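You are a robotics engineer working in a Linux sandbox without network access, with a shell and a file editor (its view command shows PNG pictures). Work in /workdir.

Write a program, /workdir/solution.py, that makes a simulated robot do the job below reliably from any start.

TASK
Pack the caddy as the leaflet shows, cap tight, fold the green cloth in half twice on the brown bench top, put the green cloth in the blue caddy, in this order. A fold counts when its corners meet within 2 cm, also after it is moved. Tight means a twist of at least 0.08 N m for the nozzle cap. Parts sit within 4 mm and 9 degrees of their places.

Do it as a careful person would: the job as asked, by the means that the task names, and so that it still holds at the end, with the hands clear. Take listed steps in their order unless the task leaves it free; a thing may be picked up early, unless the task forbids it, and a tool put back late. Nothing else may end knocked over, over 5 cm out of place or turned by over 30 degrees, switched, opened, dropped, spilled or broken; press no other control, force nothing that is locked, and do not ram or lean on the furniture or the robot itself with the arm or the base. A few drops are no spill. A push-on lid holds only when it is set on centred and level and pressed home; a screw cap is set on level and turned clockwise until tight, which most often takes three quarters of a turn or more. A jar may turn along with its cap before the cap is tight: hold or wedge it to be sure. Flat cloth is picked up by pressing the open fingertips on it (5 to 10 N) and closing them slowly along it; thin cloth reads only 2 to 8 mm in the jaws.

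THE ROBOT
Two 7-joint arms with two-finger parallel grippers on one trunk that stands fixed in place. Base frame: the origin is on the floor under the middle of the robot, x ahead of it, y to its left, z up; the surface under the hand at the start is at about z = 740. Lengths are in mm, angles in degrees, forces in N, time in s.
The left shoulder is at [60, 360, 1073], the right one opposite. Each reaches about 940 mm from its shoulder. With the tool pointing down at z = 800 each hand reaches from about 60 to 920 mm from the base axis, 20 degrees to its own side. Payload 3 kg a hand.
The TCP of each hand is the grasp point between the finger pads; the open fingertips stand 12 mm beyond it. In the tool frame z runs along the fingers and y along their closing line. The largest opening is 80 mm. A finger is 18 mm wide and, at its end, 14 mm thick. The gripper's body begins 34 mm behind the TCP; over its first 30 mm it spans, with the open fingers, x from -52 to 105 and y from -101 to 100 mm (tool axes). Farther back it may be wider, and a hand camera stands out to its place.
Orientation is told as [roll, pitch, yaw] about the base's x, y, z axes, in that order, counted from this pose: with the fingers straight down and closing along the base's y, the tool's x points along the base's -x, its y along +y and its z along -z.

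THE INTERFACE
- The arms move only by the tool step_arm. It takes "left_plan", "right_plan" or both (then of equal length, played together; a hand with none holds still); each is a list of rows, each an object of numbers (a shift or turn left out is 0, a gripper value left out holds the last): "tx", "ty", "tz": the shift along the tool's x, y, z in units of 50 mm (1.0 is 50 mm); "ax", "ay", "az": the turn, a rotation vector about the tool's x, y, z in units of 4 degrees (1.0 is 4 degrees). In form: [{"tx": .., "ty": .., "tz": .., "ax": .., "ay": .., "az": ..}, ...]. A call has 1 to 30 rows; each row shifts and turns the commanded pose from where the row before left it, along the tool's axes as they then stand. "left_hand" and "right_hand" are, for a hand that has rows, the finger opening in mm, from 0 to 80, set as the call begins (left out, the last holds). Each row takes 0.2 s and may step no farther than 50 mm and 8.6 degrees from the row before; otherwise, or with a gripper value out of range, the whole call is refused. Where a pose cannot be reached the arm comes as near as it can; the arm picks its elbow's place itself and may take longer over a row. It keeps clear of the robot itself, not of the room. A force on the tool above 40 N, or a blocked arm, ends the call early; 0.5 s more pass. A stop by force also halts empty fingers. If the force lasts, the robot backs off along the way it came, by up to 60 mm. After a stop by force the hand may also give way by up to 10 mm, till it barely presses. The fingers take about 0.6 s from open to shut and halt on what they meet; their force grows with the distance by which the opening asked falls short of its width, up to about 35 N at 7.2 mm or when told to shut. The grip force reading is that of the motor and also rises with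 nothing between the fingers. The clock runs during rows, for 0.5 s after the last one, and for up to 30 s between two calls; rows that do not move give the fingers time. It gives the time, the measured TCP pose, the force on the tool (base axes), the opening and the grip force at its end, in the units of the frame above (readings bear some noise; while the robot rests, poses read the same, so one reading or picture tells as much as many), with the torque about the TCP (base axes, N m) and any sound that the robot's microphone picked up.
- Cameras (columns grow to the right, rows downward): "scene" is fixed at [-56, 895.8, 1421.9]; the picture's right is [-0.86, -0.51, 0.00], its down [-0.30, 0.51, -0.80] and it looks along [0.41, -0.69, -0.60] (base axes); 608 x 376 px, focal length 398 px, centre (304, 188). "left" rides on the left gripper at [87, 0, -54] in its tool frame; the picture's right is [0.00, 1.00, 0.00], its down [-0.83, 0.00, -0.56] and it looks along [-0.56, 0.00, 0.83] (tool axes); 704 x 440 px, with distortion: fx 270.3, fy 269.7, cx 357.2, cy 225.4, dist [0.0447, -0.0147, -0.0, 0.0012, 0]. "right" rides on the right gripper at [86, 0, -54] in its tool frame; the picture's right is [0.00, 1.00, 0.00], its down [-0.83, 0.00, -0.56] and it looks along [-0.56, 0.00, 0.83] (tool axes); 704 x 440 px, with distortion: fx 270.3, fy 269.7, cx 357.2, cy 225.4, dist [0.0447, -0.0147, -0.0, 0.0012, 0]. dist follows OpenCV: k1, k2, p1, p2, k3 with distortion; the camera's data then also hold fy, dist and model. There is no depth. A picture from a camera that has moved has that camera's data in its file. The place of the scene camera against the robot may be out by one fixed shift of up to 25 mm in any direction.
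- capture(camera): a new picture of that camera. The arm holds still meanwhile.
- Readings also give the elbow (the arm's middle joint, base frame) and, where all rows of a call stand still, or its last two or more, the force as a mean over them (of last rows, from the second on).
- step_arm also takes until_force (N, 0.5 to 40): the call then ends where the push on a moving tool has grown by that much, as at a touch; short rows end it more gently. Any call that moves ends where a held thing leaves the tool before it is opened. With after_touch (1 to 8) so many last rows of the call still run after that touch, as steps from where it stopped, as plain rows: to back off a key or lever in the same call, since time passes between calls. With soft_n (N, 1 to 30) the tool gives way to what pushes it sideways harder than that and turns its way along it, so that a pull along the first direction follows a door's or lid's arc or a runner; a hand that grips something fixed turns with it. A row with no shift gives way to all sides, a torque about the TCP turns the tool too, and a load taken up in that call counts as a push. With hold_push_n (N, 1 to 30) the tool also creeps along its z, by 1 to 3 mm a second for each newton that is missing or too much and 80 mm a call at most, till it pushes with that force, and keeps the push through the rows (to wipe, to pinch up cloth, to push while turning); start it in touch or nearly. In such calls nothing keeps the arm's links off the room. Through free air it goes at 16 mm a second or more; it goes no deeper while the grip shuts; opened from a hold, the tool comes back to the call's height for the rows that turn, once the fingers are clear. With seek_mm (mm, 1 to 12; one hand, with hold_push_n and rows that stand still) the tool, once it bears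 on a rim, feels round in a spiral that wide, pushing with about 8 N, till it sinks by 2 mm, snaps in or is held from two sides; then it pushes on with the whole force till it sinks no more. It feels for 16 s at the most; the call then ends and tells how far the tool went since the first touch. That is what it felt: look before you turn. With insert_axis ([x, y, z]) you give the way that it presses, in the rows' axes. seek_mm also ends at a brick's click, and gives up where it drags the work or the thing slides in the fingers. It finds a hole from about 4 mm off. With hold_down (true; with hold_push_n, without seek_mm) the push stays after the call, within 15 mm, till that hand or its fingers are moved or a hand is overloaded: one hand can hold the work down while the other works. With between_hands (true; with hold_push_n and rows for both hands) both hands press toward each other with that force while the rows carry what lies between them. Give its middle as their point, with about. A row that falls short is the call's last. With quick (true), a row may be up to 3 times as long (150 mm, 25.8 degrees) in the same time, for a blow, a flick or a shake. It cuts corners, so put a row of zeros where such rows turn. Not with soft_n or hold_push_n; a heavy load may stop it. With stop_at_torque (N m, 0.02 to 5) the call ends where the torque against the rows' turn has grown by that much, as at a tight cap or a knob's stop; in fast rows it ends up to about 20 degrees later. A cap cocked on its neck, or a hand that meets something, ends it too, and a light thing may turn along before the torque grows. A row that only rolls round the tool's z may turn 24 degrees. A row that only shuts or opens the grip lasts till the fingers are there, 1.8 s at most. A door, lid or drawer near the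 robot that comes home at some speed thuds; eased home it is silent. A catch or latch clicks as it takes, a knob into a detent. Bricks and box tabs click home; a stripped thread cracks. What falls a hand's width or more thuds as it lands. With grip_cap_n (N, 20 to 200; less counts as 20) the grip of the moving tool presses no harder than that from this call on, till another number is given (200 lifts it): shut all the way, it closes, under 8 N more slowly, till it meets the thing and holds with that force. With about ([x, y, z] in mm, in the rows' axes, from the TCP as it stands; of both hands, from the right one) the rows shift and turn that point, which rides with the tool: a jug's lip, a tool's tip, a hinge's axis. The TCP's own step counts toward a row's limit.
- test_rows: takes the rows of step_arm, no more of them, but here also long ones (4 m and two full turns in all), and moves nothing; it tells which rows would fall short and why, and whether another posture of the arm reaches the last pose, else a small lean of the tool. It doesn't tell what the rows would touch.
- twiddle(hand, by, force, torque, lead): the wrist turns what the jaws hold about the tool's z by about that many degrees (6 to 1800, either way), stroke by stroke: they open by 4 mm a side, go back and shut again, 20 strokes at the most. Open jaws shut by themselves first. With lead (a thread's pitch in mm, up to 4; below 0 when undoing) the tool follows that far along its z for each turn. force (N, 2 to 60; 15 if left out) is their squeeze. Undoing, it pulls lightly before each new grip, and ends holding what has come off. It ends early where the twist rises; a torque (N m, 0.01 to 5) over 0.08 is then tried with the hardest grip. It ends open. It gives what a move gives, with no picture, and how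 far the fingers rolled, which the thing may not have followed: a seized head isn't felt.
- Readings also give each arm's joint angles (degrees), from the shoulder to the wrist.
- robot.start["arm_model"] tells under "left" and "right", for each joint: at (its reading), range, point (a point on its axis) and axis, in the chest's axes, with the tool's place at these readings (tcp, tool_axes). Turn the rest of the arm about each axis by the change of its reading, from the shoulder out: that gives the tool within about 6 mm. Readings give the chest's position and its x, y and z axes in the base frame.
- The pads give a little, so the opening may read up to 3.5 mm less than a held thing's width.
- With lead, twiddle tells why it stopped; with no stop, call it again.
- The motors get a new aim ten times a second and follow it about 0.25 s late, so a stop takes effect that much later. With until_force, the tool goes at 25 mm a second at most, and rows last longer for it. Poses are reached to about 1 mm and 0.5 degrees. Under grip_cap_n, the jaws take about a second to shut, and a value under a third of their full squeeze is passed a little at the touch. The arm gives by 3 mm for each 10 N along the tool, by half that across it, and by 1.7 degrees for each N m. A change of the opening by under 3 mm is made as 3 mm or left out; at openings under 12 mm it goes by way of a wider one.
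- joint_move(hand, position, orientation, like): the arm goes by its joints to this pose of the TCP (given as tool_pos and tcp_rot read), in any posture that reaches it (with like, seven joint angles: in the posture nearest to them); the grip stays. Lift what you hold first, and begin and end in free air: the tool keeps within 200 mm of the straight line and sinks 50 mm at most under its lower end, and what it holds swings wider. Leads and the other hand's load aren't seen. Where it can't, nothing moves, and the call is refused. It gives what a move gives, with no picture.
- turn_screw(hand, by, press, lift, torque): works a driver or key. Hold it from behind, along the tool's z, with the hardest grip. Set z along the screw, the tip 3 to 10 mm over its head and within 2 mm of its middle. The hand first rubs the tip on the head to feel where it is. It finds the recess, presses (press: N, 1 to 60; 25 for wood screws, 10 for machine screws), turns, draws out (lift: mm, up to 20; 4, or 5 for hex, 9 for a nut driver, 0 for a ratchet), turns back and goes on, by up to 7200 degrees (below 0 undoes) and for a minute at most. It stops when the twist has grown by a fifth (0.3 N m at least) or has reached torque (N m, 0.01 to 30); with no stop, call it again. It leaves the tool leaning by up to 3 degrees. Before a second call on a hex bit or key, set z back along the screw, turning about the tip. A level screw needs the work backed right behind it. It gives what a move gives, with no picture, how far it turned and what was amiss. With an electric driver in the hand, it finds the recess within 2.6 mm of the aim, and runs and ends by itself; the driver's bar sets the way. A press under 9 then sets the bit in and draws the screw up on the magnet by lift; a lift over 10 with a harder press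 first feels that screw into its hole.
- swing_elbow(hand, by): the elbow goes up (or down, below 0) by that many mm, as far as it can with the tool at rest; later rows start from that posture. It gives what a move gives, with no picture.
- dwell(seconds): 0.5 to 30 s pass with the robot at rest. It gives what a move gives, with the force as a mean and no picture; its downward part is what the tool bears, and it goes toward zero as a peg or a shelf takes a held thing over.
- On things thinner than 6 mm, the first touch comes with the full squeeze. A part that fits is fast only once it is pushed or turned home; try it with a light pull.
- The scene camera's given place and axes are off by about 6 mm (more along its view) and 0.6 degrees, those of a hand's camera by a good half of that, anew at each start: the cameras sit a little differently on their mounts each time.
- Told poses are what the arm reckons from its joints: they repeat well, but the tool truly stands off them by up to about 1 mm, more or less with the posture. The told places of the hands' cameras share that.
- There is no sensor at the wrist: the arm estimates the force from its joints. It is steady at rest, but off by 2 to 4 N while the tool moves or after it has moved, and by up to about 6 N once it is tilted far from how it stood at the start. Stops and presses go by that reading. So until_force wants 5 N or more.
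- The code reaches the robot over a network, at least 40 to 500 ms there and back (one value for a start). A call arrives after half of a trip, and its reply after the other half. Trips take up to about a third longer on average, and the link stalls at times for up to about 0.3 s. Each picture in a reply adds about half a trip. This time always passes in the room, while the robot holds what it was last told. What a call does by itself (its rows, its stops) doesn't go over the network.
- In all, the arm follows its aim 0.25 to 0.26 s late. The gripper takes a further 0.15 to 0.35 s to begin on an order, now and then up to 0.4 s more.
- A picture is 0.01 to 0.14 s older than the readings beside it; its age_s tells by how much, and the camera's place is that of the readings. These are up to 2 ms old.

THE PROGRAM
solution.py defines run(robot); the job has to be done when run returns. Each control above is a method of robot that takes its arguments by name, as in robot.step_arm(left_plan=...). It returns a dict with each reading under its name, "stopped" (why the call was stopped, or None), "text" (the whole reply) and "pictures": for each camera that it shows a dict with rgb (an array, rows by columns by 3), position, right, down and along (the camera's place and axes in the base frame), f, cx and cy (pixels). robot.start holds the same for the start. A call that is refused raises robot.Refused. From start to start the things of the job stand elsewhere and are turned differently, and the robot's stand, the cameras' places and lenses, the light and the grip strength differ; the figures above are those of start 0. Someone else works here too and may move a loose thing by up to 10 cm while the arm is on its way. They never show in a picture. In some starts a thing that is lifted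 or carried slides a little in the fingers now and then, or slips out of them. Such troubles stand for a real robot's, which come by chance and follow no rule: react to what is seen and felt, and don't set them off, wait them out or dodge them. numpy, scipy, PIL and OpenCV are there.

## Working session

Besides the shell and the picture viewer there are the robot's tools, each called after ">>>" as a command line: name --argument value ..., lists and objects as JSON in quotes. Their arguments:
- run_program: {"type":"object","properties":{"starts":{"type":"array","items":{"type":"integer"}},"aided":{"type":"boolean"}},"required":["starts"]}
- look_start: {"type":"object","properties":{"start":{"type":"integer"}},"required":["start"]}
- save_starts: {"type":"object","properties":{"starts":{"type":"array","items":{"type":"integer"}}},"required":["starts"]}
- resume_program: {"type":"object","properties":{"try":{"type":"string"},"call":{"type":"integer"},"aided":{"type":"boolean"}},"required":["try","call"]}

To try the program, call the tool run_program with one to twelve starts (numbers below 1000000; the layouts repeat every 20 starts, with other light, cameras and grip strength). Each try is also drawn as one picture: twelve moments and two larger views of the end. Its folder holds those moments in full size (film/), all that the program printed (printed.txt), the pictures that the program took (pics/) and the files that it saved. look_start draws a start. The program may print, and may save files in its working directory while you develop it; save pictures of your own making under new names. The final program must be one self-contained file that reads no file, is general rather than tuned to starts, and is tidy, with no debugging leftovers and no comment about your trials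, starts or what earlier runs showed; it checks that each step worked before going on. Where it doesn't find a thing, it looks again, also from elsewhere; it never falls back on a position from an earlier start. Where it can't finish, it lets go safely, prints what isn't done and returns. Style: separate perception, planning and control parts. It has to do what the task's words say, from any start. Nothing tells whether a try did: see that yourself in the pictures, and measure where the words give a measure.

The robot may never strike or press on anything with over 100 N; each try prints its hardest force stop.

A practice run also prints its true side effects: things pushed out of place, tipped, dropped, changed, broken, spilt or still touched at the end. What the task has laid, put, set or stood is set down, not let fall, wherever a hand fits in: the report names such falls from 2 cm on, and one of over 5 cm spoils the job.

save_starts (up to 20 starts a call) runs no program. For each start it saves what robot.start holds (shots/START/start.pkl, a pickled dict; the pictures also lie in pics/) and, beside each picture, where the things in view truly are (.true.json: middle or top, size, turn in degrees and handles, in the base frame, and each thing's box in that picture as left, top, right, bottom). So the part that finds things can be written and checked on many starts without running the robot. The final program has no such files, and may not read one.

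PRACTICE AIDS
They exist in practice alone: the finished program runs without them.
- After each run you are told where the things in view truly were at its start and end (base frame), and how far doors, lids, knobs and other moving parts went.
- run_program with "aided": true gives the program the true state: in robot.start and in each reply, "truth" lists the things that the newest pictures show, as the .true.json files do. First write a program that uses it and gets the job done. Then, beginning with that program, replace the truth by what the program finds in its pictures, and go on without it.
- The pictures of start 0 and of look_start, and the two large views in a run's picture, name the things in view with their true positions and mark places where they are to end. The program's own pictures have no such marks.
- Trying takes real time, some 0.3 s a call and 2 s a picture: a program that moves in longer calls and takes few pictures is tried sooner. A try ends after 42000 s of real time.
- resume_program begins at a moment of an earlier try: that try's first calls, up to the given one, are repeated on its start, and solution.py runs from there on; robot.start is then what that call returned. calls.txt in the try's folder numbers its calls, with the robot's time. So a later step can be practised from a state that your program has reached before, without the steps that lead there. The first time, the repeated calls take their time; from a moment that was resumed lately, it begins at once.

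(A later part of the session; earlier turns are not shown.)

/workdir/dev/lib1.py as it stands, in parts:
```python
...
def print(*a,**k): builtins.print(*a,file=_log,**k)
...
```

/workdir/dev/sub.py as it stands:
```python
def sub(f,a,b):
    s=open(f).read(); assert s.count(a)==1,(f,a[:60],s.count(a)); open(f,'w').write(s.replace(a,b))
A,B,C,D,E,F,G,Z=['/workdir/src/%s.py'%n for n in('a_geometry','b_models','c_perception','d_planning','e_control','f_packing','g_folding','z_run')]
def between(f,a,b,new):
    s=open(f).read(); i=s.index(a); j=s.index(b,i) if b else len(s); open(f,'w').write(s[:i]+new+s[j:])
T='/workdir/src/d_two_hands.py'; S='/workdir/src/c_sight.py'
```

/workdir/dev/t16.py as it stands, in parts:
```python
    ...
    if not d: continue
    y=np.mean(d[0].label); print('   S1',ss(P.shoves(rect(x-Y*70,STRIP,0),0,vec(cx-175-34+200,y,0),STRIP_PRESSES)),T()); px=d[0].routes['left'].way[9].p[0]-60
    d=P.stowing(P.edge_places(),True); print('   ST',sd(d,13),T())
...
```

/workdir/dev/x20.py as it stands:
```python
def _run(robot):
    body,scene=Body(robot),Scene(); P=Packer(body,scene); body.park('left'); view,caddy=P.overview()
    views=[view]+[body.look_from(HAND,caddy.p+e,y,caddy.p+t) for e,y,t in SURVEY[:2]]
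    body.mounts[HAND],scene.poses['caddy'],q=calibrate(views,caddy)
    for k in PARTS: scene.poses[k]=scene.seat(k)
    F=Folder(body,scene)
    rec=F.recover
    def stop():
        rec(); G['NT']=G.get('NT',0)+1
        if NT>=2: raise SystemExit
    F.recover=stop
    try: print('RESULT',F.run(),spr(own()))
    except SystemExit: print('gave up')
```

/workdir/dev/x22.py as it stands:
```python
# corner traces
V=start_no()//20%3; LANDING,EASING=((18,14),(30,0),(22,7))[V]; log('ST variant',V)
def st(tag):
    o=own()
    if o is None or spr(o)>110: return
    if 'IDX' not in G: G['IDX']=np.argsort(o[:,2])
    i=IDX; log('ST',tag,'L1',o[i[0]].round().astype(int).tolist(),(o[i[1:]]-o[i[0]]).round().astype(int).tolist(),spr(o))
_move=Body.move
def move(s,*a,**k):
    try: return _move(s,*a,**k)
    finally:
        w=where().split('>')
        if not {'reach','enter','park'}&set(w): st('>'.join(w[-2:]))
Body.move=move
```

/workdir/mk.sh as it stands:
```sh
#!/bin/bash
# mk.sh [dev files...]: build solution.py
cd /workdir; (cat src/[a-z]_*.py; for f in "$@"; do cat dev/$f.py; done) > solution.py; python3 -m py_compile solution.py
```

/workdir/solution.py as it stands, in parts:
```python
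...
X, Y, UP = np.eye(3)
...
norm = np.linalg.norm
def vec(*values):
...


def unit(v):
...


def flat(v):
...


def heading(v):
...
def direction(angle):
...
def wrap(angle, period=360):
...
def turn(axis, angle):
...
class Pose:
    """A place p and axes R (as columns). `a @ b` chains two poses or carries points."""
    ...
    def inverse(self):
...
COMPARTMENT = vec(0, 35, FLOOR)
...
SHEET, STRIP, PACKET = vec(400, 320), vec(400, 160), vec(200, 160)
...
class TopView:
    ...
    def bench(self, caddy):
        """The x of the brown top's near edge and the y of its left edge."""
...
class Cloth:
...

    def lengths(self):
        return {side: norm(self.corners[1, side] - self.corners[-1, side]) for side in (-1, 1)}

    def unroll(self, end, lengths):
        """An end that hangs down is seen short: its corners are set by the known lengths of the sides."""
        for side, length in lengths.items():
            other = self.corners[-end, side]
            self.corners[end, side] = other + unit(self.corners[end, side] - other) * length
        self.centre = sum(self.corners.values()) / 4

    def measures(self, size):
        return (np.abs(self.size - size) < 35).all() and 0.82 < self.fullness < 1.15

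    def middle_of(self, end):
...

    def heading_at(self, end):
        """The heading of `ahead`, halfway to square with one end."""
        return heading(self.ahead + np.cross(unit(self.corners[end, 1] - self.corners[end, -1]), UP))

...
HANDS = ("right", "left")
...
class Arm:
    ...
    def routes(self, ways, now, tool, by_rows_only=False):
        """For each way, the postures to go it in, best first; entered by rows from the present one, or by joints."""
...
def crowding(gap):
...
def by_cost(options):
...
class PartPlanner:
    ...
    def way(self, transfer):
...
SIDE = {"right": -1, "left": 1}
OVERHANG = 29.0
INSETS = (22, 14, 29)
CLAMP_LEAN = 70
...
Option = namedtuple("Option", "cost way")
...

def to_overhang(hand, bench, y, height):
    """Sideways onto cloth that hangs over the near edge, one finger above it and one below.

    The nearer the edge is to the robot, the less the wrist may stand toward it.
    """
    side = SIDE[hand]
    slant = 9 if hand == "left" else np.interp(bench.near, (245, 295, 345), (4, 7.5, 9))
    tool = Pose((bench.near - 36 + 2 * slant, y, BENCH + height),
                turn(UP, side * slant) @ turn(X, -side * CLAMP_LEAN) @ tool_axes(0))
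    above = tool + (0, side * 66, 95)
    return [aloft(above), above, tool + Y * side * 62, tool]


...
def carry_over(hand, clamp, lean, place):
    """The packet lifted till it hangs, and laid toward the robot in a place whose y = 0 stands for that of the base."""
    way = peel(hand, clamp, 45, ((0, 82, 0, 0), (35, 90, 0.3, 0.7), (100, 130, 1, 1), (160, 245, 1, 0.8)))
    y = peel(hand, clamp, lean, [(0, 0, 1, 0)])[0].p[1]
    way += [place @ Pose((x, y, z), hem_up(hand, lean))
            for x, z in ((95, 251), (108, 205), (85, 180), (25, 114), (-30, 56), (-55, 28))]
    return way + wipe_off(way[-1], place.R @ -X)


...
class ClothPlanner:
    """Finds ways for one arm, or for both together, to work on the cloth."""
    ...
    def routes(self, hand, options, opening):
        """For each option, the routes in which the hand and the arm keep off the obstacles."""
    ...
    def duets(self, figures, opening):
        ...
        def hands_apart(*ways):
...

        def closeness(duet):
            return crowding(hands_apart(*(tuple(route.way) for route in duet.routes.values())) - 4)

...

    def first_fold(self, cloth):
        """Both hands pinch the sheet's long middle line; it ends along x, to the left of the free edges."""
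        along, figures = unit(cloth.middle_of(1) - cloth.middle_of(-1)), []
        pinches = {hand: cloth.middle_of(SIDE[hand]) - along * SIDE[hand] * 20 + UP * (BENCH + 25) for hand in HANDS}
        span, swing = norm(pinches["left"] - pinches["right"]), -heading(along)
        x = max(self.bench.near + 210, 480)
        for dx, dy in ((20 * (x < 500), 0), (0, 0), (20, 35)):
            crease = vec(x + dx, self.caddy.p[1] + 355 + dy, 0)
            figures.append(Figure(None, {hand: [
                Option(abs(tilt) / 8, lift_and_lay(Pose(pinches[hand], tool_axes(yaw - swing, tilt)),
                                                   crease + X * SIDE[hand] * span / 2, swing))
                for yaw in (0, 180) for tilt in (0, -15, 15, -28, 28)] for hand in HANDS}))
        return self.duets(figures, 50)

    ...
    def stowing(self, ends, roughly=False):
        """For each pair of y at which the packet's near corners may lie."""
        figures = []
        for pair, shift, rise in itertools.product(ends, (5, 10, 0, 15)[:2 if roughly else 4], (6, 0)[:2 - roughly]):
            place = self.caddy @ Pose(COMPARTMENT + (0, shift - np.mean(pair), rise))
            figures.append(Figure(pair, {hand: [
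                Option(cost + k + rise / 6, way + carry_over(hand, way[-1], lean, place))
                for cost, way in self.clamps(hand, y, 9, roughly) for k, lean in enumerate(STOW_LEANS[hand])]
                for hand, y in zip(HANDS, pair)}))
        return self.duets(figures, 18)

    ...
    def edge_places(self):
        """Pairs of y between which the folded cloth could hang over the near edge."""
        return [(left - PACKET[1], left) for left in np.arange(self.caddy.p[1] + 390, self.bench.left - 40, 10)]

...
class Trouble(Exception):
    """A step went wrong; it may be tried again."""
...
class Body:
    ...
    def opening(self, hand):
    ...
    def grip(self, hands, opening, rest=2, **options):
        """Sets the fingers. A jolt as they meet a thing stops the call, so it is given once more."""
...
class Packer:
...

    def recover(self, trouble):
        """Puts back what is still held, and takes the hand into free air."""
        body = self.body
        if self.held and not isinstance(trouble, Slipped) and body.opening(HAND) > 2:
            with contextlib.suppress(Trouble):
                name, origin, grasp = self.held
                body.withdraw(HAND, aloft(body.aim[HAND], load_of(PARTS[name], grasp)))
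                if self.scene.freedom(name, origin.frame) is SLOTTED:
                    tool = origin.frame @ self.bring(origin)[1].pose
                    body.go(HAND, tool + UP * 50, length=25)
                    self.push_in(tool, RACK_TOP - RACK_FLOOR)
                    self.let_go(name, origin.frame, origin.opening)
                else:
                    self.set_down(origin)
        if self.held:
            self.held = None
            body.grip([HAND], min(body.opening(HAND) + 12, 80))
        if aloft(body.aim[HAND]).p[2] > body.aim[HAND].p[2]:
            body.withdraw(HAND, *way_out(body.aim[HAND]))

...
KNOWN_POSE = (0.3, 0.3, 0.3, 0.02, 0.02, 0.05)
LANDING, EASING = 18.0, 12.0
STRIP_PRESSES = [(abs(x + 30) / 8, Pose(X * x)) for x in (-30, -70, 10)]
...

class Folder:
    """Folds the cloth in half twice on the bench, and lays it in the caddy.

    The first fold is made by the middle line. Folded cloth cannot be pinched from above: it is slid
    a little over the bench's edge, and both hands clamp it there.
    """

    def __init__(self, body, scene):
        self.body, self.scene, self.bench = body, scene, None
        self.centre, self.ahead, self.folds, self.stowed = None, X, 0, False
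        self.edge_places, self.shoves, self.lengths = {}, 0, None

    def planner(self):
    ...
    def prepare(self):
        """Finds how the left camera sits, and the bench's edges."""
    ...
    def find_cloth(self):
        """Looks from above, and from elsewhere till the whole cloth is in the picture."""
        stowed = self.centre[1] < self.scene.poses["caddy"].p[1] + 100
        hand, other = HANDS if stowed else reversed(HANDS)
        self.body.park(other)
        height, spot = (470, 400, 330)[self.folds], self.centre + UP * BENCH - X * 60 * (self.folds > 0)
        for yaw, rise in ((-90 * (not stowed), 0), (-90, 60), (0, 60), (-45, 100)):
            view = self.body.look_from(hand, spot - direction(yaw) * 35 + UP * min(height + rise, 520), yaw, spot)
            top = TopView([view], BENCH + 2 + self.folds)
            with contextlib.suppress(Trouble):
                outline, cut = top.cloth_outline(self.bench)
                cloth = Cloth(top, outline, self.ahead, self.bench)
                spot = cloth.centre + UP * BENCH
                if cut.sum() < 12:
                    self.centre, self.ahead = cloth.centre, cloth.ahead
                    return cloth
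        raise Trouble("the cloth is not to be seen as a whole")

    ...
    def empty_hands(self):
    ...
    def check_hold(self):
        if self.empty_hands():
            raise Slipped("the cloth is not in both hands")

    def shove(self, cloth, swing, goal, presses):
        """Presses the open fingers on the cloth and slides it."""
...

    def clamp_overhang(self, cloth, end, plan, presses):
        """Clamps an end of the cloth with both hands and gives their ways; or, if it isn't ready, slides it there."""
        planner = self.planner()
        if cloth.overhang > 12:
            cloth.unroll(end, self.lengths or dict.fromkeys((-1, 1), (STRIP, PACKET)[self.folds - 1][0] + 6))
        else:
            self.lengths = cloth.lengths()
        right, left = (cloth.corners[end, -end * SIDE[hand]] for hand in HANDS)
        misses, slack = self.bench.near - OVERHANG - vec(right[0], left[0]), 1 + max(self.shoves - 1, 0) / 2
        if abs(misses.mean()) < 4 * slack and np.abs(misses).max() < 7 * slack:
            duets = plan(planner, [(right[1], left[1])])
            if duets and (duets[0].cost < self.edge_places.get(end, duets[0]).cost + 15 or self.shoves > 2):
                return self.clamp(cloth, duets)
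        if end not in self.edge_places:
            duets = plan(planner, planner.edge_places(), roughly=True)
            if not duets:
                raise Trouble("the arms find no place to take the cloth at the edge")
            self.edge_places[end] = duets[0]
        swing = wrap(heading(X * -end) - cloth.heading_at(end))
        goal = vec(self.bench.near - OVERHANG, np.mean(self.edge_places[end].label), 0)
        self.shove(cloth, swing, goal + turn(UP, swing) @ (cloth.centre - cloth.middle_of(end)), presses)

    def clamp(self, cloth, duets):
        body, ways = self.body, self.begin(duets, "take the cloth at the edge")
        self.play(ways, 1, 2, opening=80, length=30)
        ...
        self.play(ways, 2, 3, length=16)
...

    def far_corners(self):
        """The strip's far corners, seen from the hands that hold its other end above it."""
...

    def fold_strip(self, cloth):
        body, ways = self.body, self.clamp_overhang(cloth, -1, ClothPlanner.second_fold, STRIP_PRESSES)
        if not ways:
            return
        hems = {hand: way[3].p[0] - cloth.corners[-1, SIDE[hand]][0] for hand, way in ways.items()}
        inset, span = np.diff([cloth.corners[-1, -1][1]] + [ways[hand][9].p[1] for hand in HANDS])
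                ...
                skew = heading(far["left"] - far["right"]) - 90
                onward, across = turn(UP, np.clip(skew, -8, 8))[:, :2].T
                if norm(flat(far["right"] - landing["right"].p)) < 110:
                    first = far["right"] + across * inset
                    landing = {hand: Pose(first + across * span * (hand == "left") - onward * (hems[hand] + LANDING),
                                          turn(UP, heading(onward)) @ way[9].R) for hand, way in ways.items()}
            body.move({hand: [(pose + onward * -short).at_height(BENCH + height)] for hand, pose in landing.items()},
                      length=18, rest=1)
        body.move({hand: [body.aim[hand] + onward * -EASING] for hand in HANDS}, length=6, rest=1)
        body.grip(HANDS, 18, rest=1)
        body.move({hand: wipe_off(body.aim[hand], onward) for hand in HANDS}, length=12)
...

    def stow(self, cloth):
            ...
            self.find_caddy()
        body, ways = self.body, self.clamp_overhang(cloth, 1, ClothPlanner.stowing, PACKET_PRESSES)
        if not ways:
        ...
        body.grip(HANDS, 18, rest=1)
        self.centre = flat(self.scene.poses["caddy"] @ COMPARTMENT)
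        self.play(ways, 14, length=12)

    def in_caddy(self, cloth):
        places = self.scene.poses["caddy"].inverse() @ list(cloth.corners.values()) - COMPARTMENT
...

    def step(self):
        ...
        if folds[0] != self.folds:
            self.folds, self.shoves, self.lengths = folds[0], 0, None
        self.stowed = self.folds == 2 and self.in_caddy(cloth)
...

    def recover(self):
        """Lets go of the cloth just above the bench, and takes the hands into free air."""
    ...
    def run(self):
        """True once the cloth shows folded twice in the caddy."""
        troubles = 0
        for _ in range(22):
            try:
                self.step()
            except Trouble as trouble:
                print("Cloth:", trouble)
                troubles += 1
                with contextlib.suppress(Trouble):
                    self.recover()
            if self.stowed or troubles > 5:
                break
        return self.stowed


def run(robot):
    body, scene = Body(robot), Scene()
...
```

```bash
cd /workdir && cat > /tmp/e.py <<'EOF'
exec(open('/workdir/dev/sub.py').read())
between(T,"        def closeness(duet):","    def first_fold",'''        duets = (duet._replace(cost=duet.cost + crowding(hands_apart(*(tuple(r.way) for r in duet.routes.values())) - 4))
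                 for duet in by_cost(pairs))
        return by_cost(itertools.islice((duet for duet in duets if duet.cost < np.inf), 120))

''')
sub(T,"OVERHANG = 29.0\n","")
sub(T,'''def to_overhang(hand, bench, y, height):
    """Sideways onto cloth that hangs over the near edge, one finger above it and one below.

    The nearer the edge is to the robot, the less the wrist may stand toward it.
    """
    side = SIDE[hand]
    slant = 9 if hand == "left" else np.interp(bench.near, (245, 295, 345), (4, 7.5, 9))
''','''def slant_at(hand, bench):
    """How far the wrist may stand toward the robot at the near edge: the nearer the edge, the less."""
    return 9 if hand == "left" else np.interp(bench.near, (245, 295, 345), (4, 7.5, 9))


def to_overhang(hand, bench, y, height):
    """Sideways onto cloth that hangs over the near edge, one finger above it and one below."""
    side, slant = SIDE[hand], slant_at(hand, bench)
''')
sub(T,"((95, 251), (108, 205), (85, 180), (25, 114), (-30, 56), (-55, 28))","((95, 257), (106, 211), (103, 178), (45, 120), (-25, 64), (-60, 36))")
sub(T,'''        for pair, shift, rise in itertools.product(ends, (5, 10, 0, 15)[:2 if roughly else 4], (6, 0)[:2 - roughly]):
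            place = self.caddy @ Pose(COMPARTMENT + (0, shift - np.mean(pair), rise))''','''        for pair, shift in itertools.product(ends, (10, 5, 0, 15)[:1 if roughly else 4]):
            place = self.caddy @ Pose(COMPARTMENT + Y * (shift - np.mean(pair)))''')
sub(T,"Option(cost + k + rise / 6,","Option(cost + k + shift / 6,")
sub(T,"(left - PACKET[1], left)","(left - PACKET[1] - 6, left)")
between(S,"    def lengths(self):","    def measures",'''    def unroll(self, end, lengths):
        """An end that hangs down is seen short: its corners are set by the usual lengths of the sides."""
        for side, length in zip((-1, 1), lengths):
            reach = self.corners[end, side] - self.corners[-end, side]
            self.corners[end, side] = self.corners[end, side] + unit(reach) * np.clip(length - norm(reach), -3, 11)
        self.centre = sum(self.corners.values()) / 4

''')
between(S,"\n    def heading_at",None,"")
between(G,"LANDING, EASING","class Folder",'''LANDING = {"right": vec(26, 7, 0), "left": vec(18, 7, 0)}  # a released hem falls forward and to the left by so much
WEAKEST_CLAMP = {"right": 0.55, "left": 1.05}  # what four layers read more than two, at the least

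Stage = namedtuple("Stage", "end lengths overhang plan presses nudges")
FOLDING = Stage(-1, (403, 407), 29, ClothPlanner.second_fold, [(abs(x + 30) / 8, Pose(X * x)) for x in (-30, -70, 10)],
                [(abs(x + 100) / 4, Pose(X * x)) for x in (-100, -70, -30)])
PACKET_PRESSES = [(abs(x) / 3 + abs(y) / 6, Pose((x, y, 0), turn(UP, 90))) for x in (0, -20) for y in (0, 30, -30)]
STOWING = Stage(1, (206, 206), 33, ClothPlanner.stowing, PACKET_PRESSES, PACKET_PRESSES)


''')
sub(G,"        self.edge_places, self.shoves, self.lengths = {}, 0, None\n","        self.edge_places, self.shoves, self.farther, self.two_layers = {}, 0, 0, 2.6\n")
sub(G,"self.folds, self.shoves, self.lengths = folds[0], 0, None","self.folds, self.shoves, self.farther = folds[0], 0, 0")
between(G,"    def clamp_overhang(","    def clamp(self",'''    def clamp_overhang(self, cloth, stage):
        """Clamps an end of the cloth with both hands and gives their ways; or, if it isn't ready, slides it there."""
        planner, end = self.planner(), stage.end
        if cloth.overhang > 12:
            cloth.unroll(end, stage.lengths)
        right, left = (cloth.corners[end, -end * SIDE[hand]] for hand in HANDS)
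        x = self.bench.near - stage.overhang - self.farther - 0.8 * (9 - slant_at("right", self.bench))
        misses, slack = x - vec(right[0], left[0]), 1 + np.clip(self.shoves - 1, 0, 3) / 4
        if abs(misses.mean()) < 4 * slack and np.abs(misses).max() < 7 * slack:
            duets = stage.plan(planner, [(right[1], left[1])])
            if duets and (duets[0].cost < self.edge_places.get(end, duets[0]).cost + 15 or self.shoves > 2):
                return self.clamp(cloth, duets)
        if end not in self.edge_places:
            duets = stage.plan(planner, planner.edge_places(), roughly=True)
            if not duets:
                raise Trouble("the arms find no place to take the cloth at the edge")
            self.edge_places[end] = duets[0]
        swing = wrap(heading(X * -end) - heading(cloth.ahead))
        goal = vec(x, np.mean(self.edge_places[end].label), 0) + turn(UP, swing) @ (cloth.centre - cloth.middle_of(end))
        self.shove(cloth, swing, goal, stage.presses if norm(goal - cloth.centre) > 40 else stage.nudges)

''')
between(G,"        if self.empty_hands():\n            body.grip(HANDS, 80)","    def far_corners",'''        thin = [hand for hand in HANDS if body.opening(hand) < self.two_layers + WEAKEST_CLAMP[hand]]
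        if self.empty_hands() or (thin and self.folds == 2 and self.farther < 10):
            body.grip(HANDS, 80)
            body.move({hand: way[2::-1] for hand, way in ways.items()}, length=20)
            self.shoves, self.farther = 1, min(self.farther + 6, 12)
            raise Trouble("the fingers did not close on all layers of the cloth's end")
        return ways

''')
sub(G,"self.clamp_overhang(cloth, -1, ClothPlanner.second_fold, STRIP_PRESSES)","self.clamp_overhang(cloth, FOLDING)")
sub(G,"self.clamp_overhang(cloth, 1, ClothPlanner.stowing, PACKET_PRESSES)","self.clamp_overhang(cloth, STOWING)")
sub(G,'''        hems = {hand''','''        self.two_layers = np.clip(np.mean([body.opening(hand) for hand in HANDS]), 2.3, 2.7)
        hems = {hand''')
between(G,"                    first = far[\"right\"] + across * inset","            body.move({hand: [(pose + onward",'''                    frame = Pose(far["right"], turn(UP, heading(onward)))
                    landing = {hand: frame @ Pose(vec(-hems[hand], inset + span * (hand == "left"), 0) - LANDING[hand],
                                                  way[9].R) for hand, way in ways.items()}
''')
sub(G,"                onward, across = turn(UP, np.clip(skew, -8, 8))[:, :2].T\n","                onward = direction(np.clip(skew, -8, 8))\n")
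sub(G,"        body.move({hand: [body.aim[hand] + onward * -EASING] for hand in HANDS}, length=6, rest=1)\n","")
sub(G,'''        stowed = self.centre[1] < self.scene.poses["caddy"].p[1] + 100
        hand, other = HANDS if stowed else reversed(HANDS)''','''        hand, other = HANDS if self.carried else reversed(HANDS)''')
sub(G,"(-90 * (not stowed), 0)","(0 if self.carried else -90, 0)")
sub(G,"self.centre, self.ahead, self.folds, self.stowed = None, X, 0, False","self.centre, self.ahead, self.folds, self.carried = None, X, 0, False")
sub(G,'''        self.centre = flat(self.scene.poses["caddy"] @ COMPARTMENT)
''','''        self.centre, self.carried = flat(self.scene.poses["caddy"] @ COMPARTMENT), True
''')
between(G,"    def in_caddy(","    def recover(",'''    def stowed(self):
        cloth = self.find_cloth()
        places = self.scene.poses["caddy"].inverse() @ list(cloth.corners.values()) - COMPARTMENT
        return cloth.measures(PACKET) and (np.abs(places[:, :2]) < (135, 117)).all()

    def step(self):
        """Looks how the cloth lies, and does the next thing that is needed."""
        if not self.bench:
            self.prepare()
        cloth = self.find_cloth()
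        folds = [k for k, size in enumerate((SHEET, STRIP, PACKET)) if cloth.measures(size)]
        if not folds:
            raise Trouble("the cloth does not lie flat")
        if folds[0] != self.folds:
            self.folds, self.shoves, self.farther = folds[0], 0, 0
        (self.fold_sheet, self.fold_strip, self.stow)[self.folds](cloth)

''')
between(G,"        troubles = 0\n        for _ in range(22)",None,'''        troubles = 0
        for _ in range(25):
            try:
                if self.carried:
                    return self.stowed()
                self.step()
            except Trouble as trouble:
                print("Cloth:", trouble)
                troubles += 1
                with contextlib.suppress(Trouble):
                    self.recover()
                if troubles > 6:
                    break
        return False
''')
EOF
python3 /tmp/e.py
sed -i '2d' dev/x22.py; sed -i 's/if NT>=2/if NT>=3/' dev/x20.py; ./mk.sh log xc x20 x22; grep -n "OVERHANG\|STRIP_PRESSES\|heading_at\|lengths()" solution.py; sed -i 's/STRIP_PRESSES/FOLDING.presses/' dev/t16.py; OMP_NUM_THREADS=1 timeout 550 python3 dev/t16.py 0 7 14 2>&1 | cut -c1-170 | grep -v " F1\| S1"
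```

```text
   F2 c70 n120 [274. 440.] r52(-89,-45)[557 298 765] l18(90,-45)[567 416 765] 5s
   ST c69 n120 [314. 480.] r58(-90,-24)[360 -72 782] l11(90,-50)[360  44 782] 12s
   S2 c23 left (90,0)->(-90,0) to [507. 397.   0.] -180 14s
   ST c69 n120 [314. 480.] r58(-90,-24)[360 -72 782] l11(90,-50)[360  44 782] 18s
   S3 c28 right (90,27)->(90,27) to [311. 397.   0.] 180
   F2 c74 n120 [214. 380.] r38(-90,-57)[614 237 765] l36(90,-25)[617 354 765] 4s
   ST c53 n120 [234. 400.] r36(-90,-24)[ 410 -222  782] l18(90,-50)[ 410 -106  782] 12s
   S2 c21 left (90,0)->(-90,0) to [557. 317.   0.] -180 14s
   ST c53 n120 [234. 400.] r36(-90,-24)[ 410 -222  782] l18(90,-50)[ 410 -106  782] 18s
   S3 c18 right (90,27)->(90,27) to [361. 317.   0.] 180
   F2 c14 n120 [ 74. 240.] r11(-89,-45)[732  98 765] l4(90,-45)[732 216 765] 9s
   ST c10 n120 [174. 340.] r5(-90,-24)[ 560 -172  782] l5(90,-50)[560 -56 782] 19s
   S2 c2 left (-90,0)->(90,0) to [511. 257.   0.] 180 21s
   ST c10 n120 [174. 340.] r5(-90,-24)[ 560 -172  782] l5(90,-50)[560 -56 782] 25s
```

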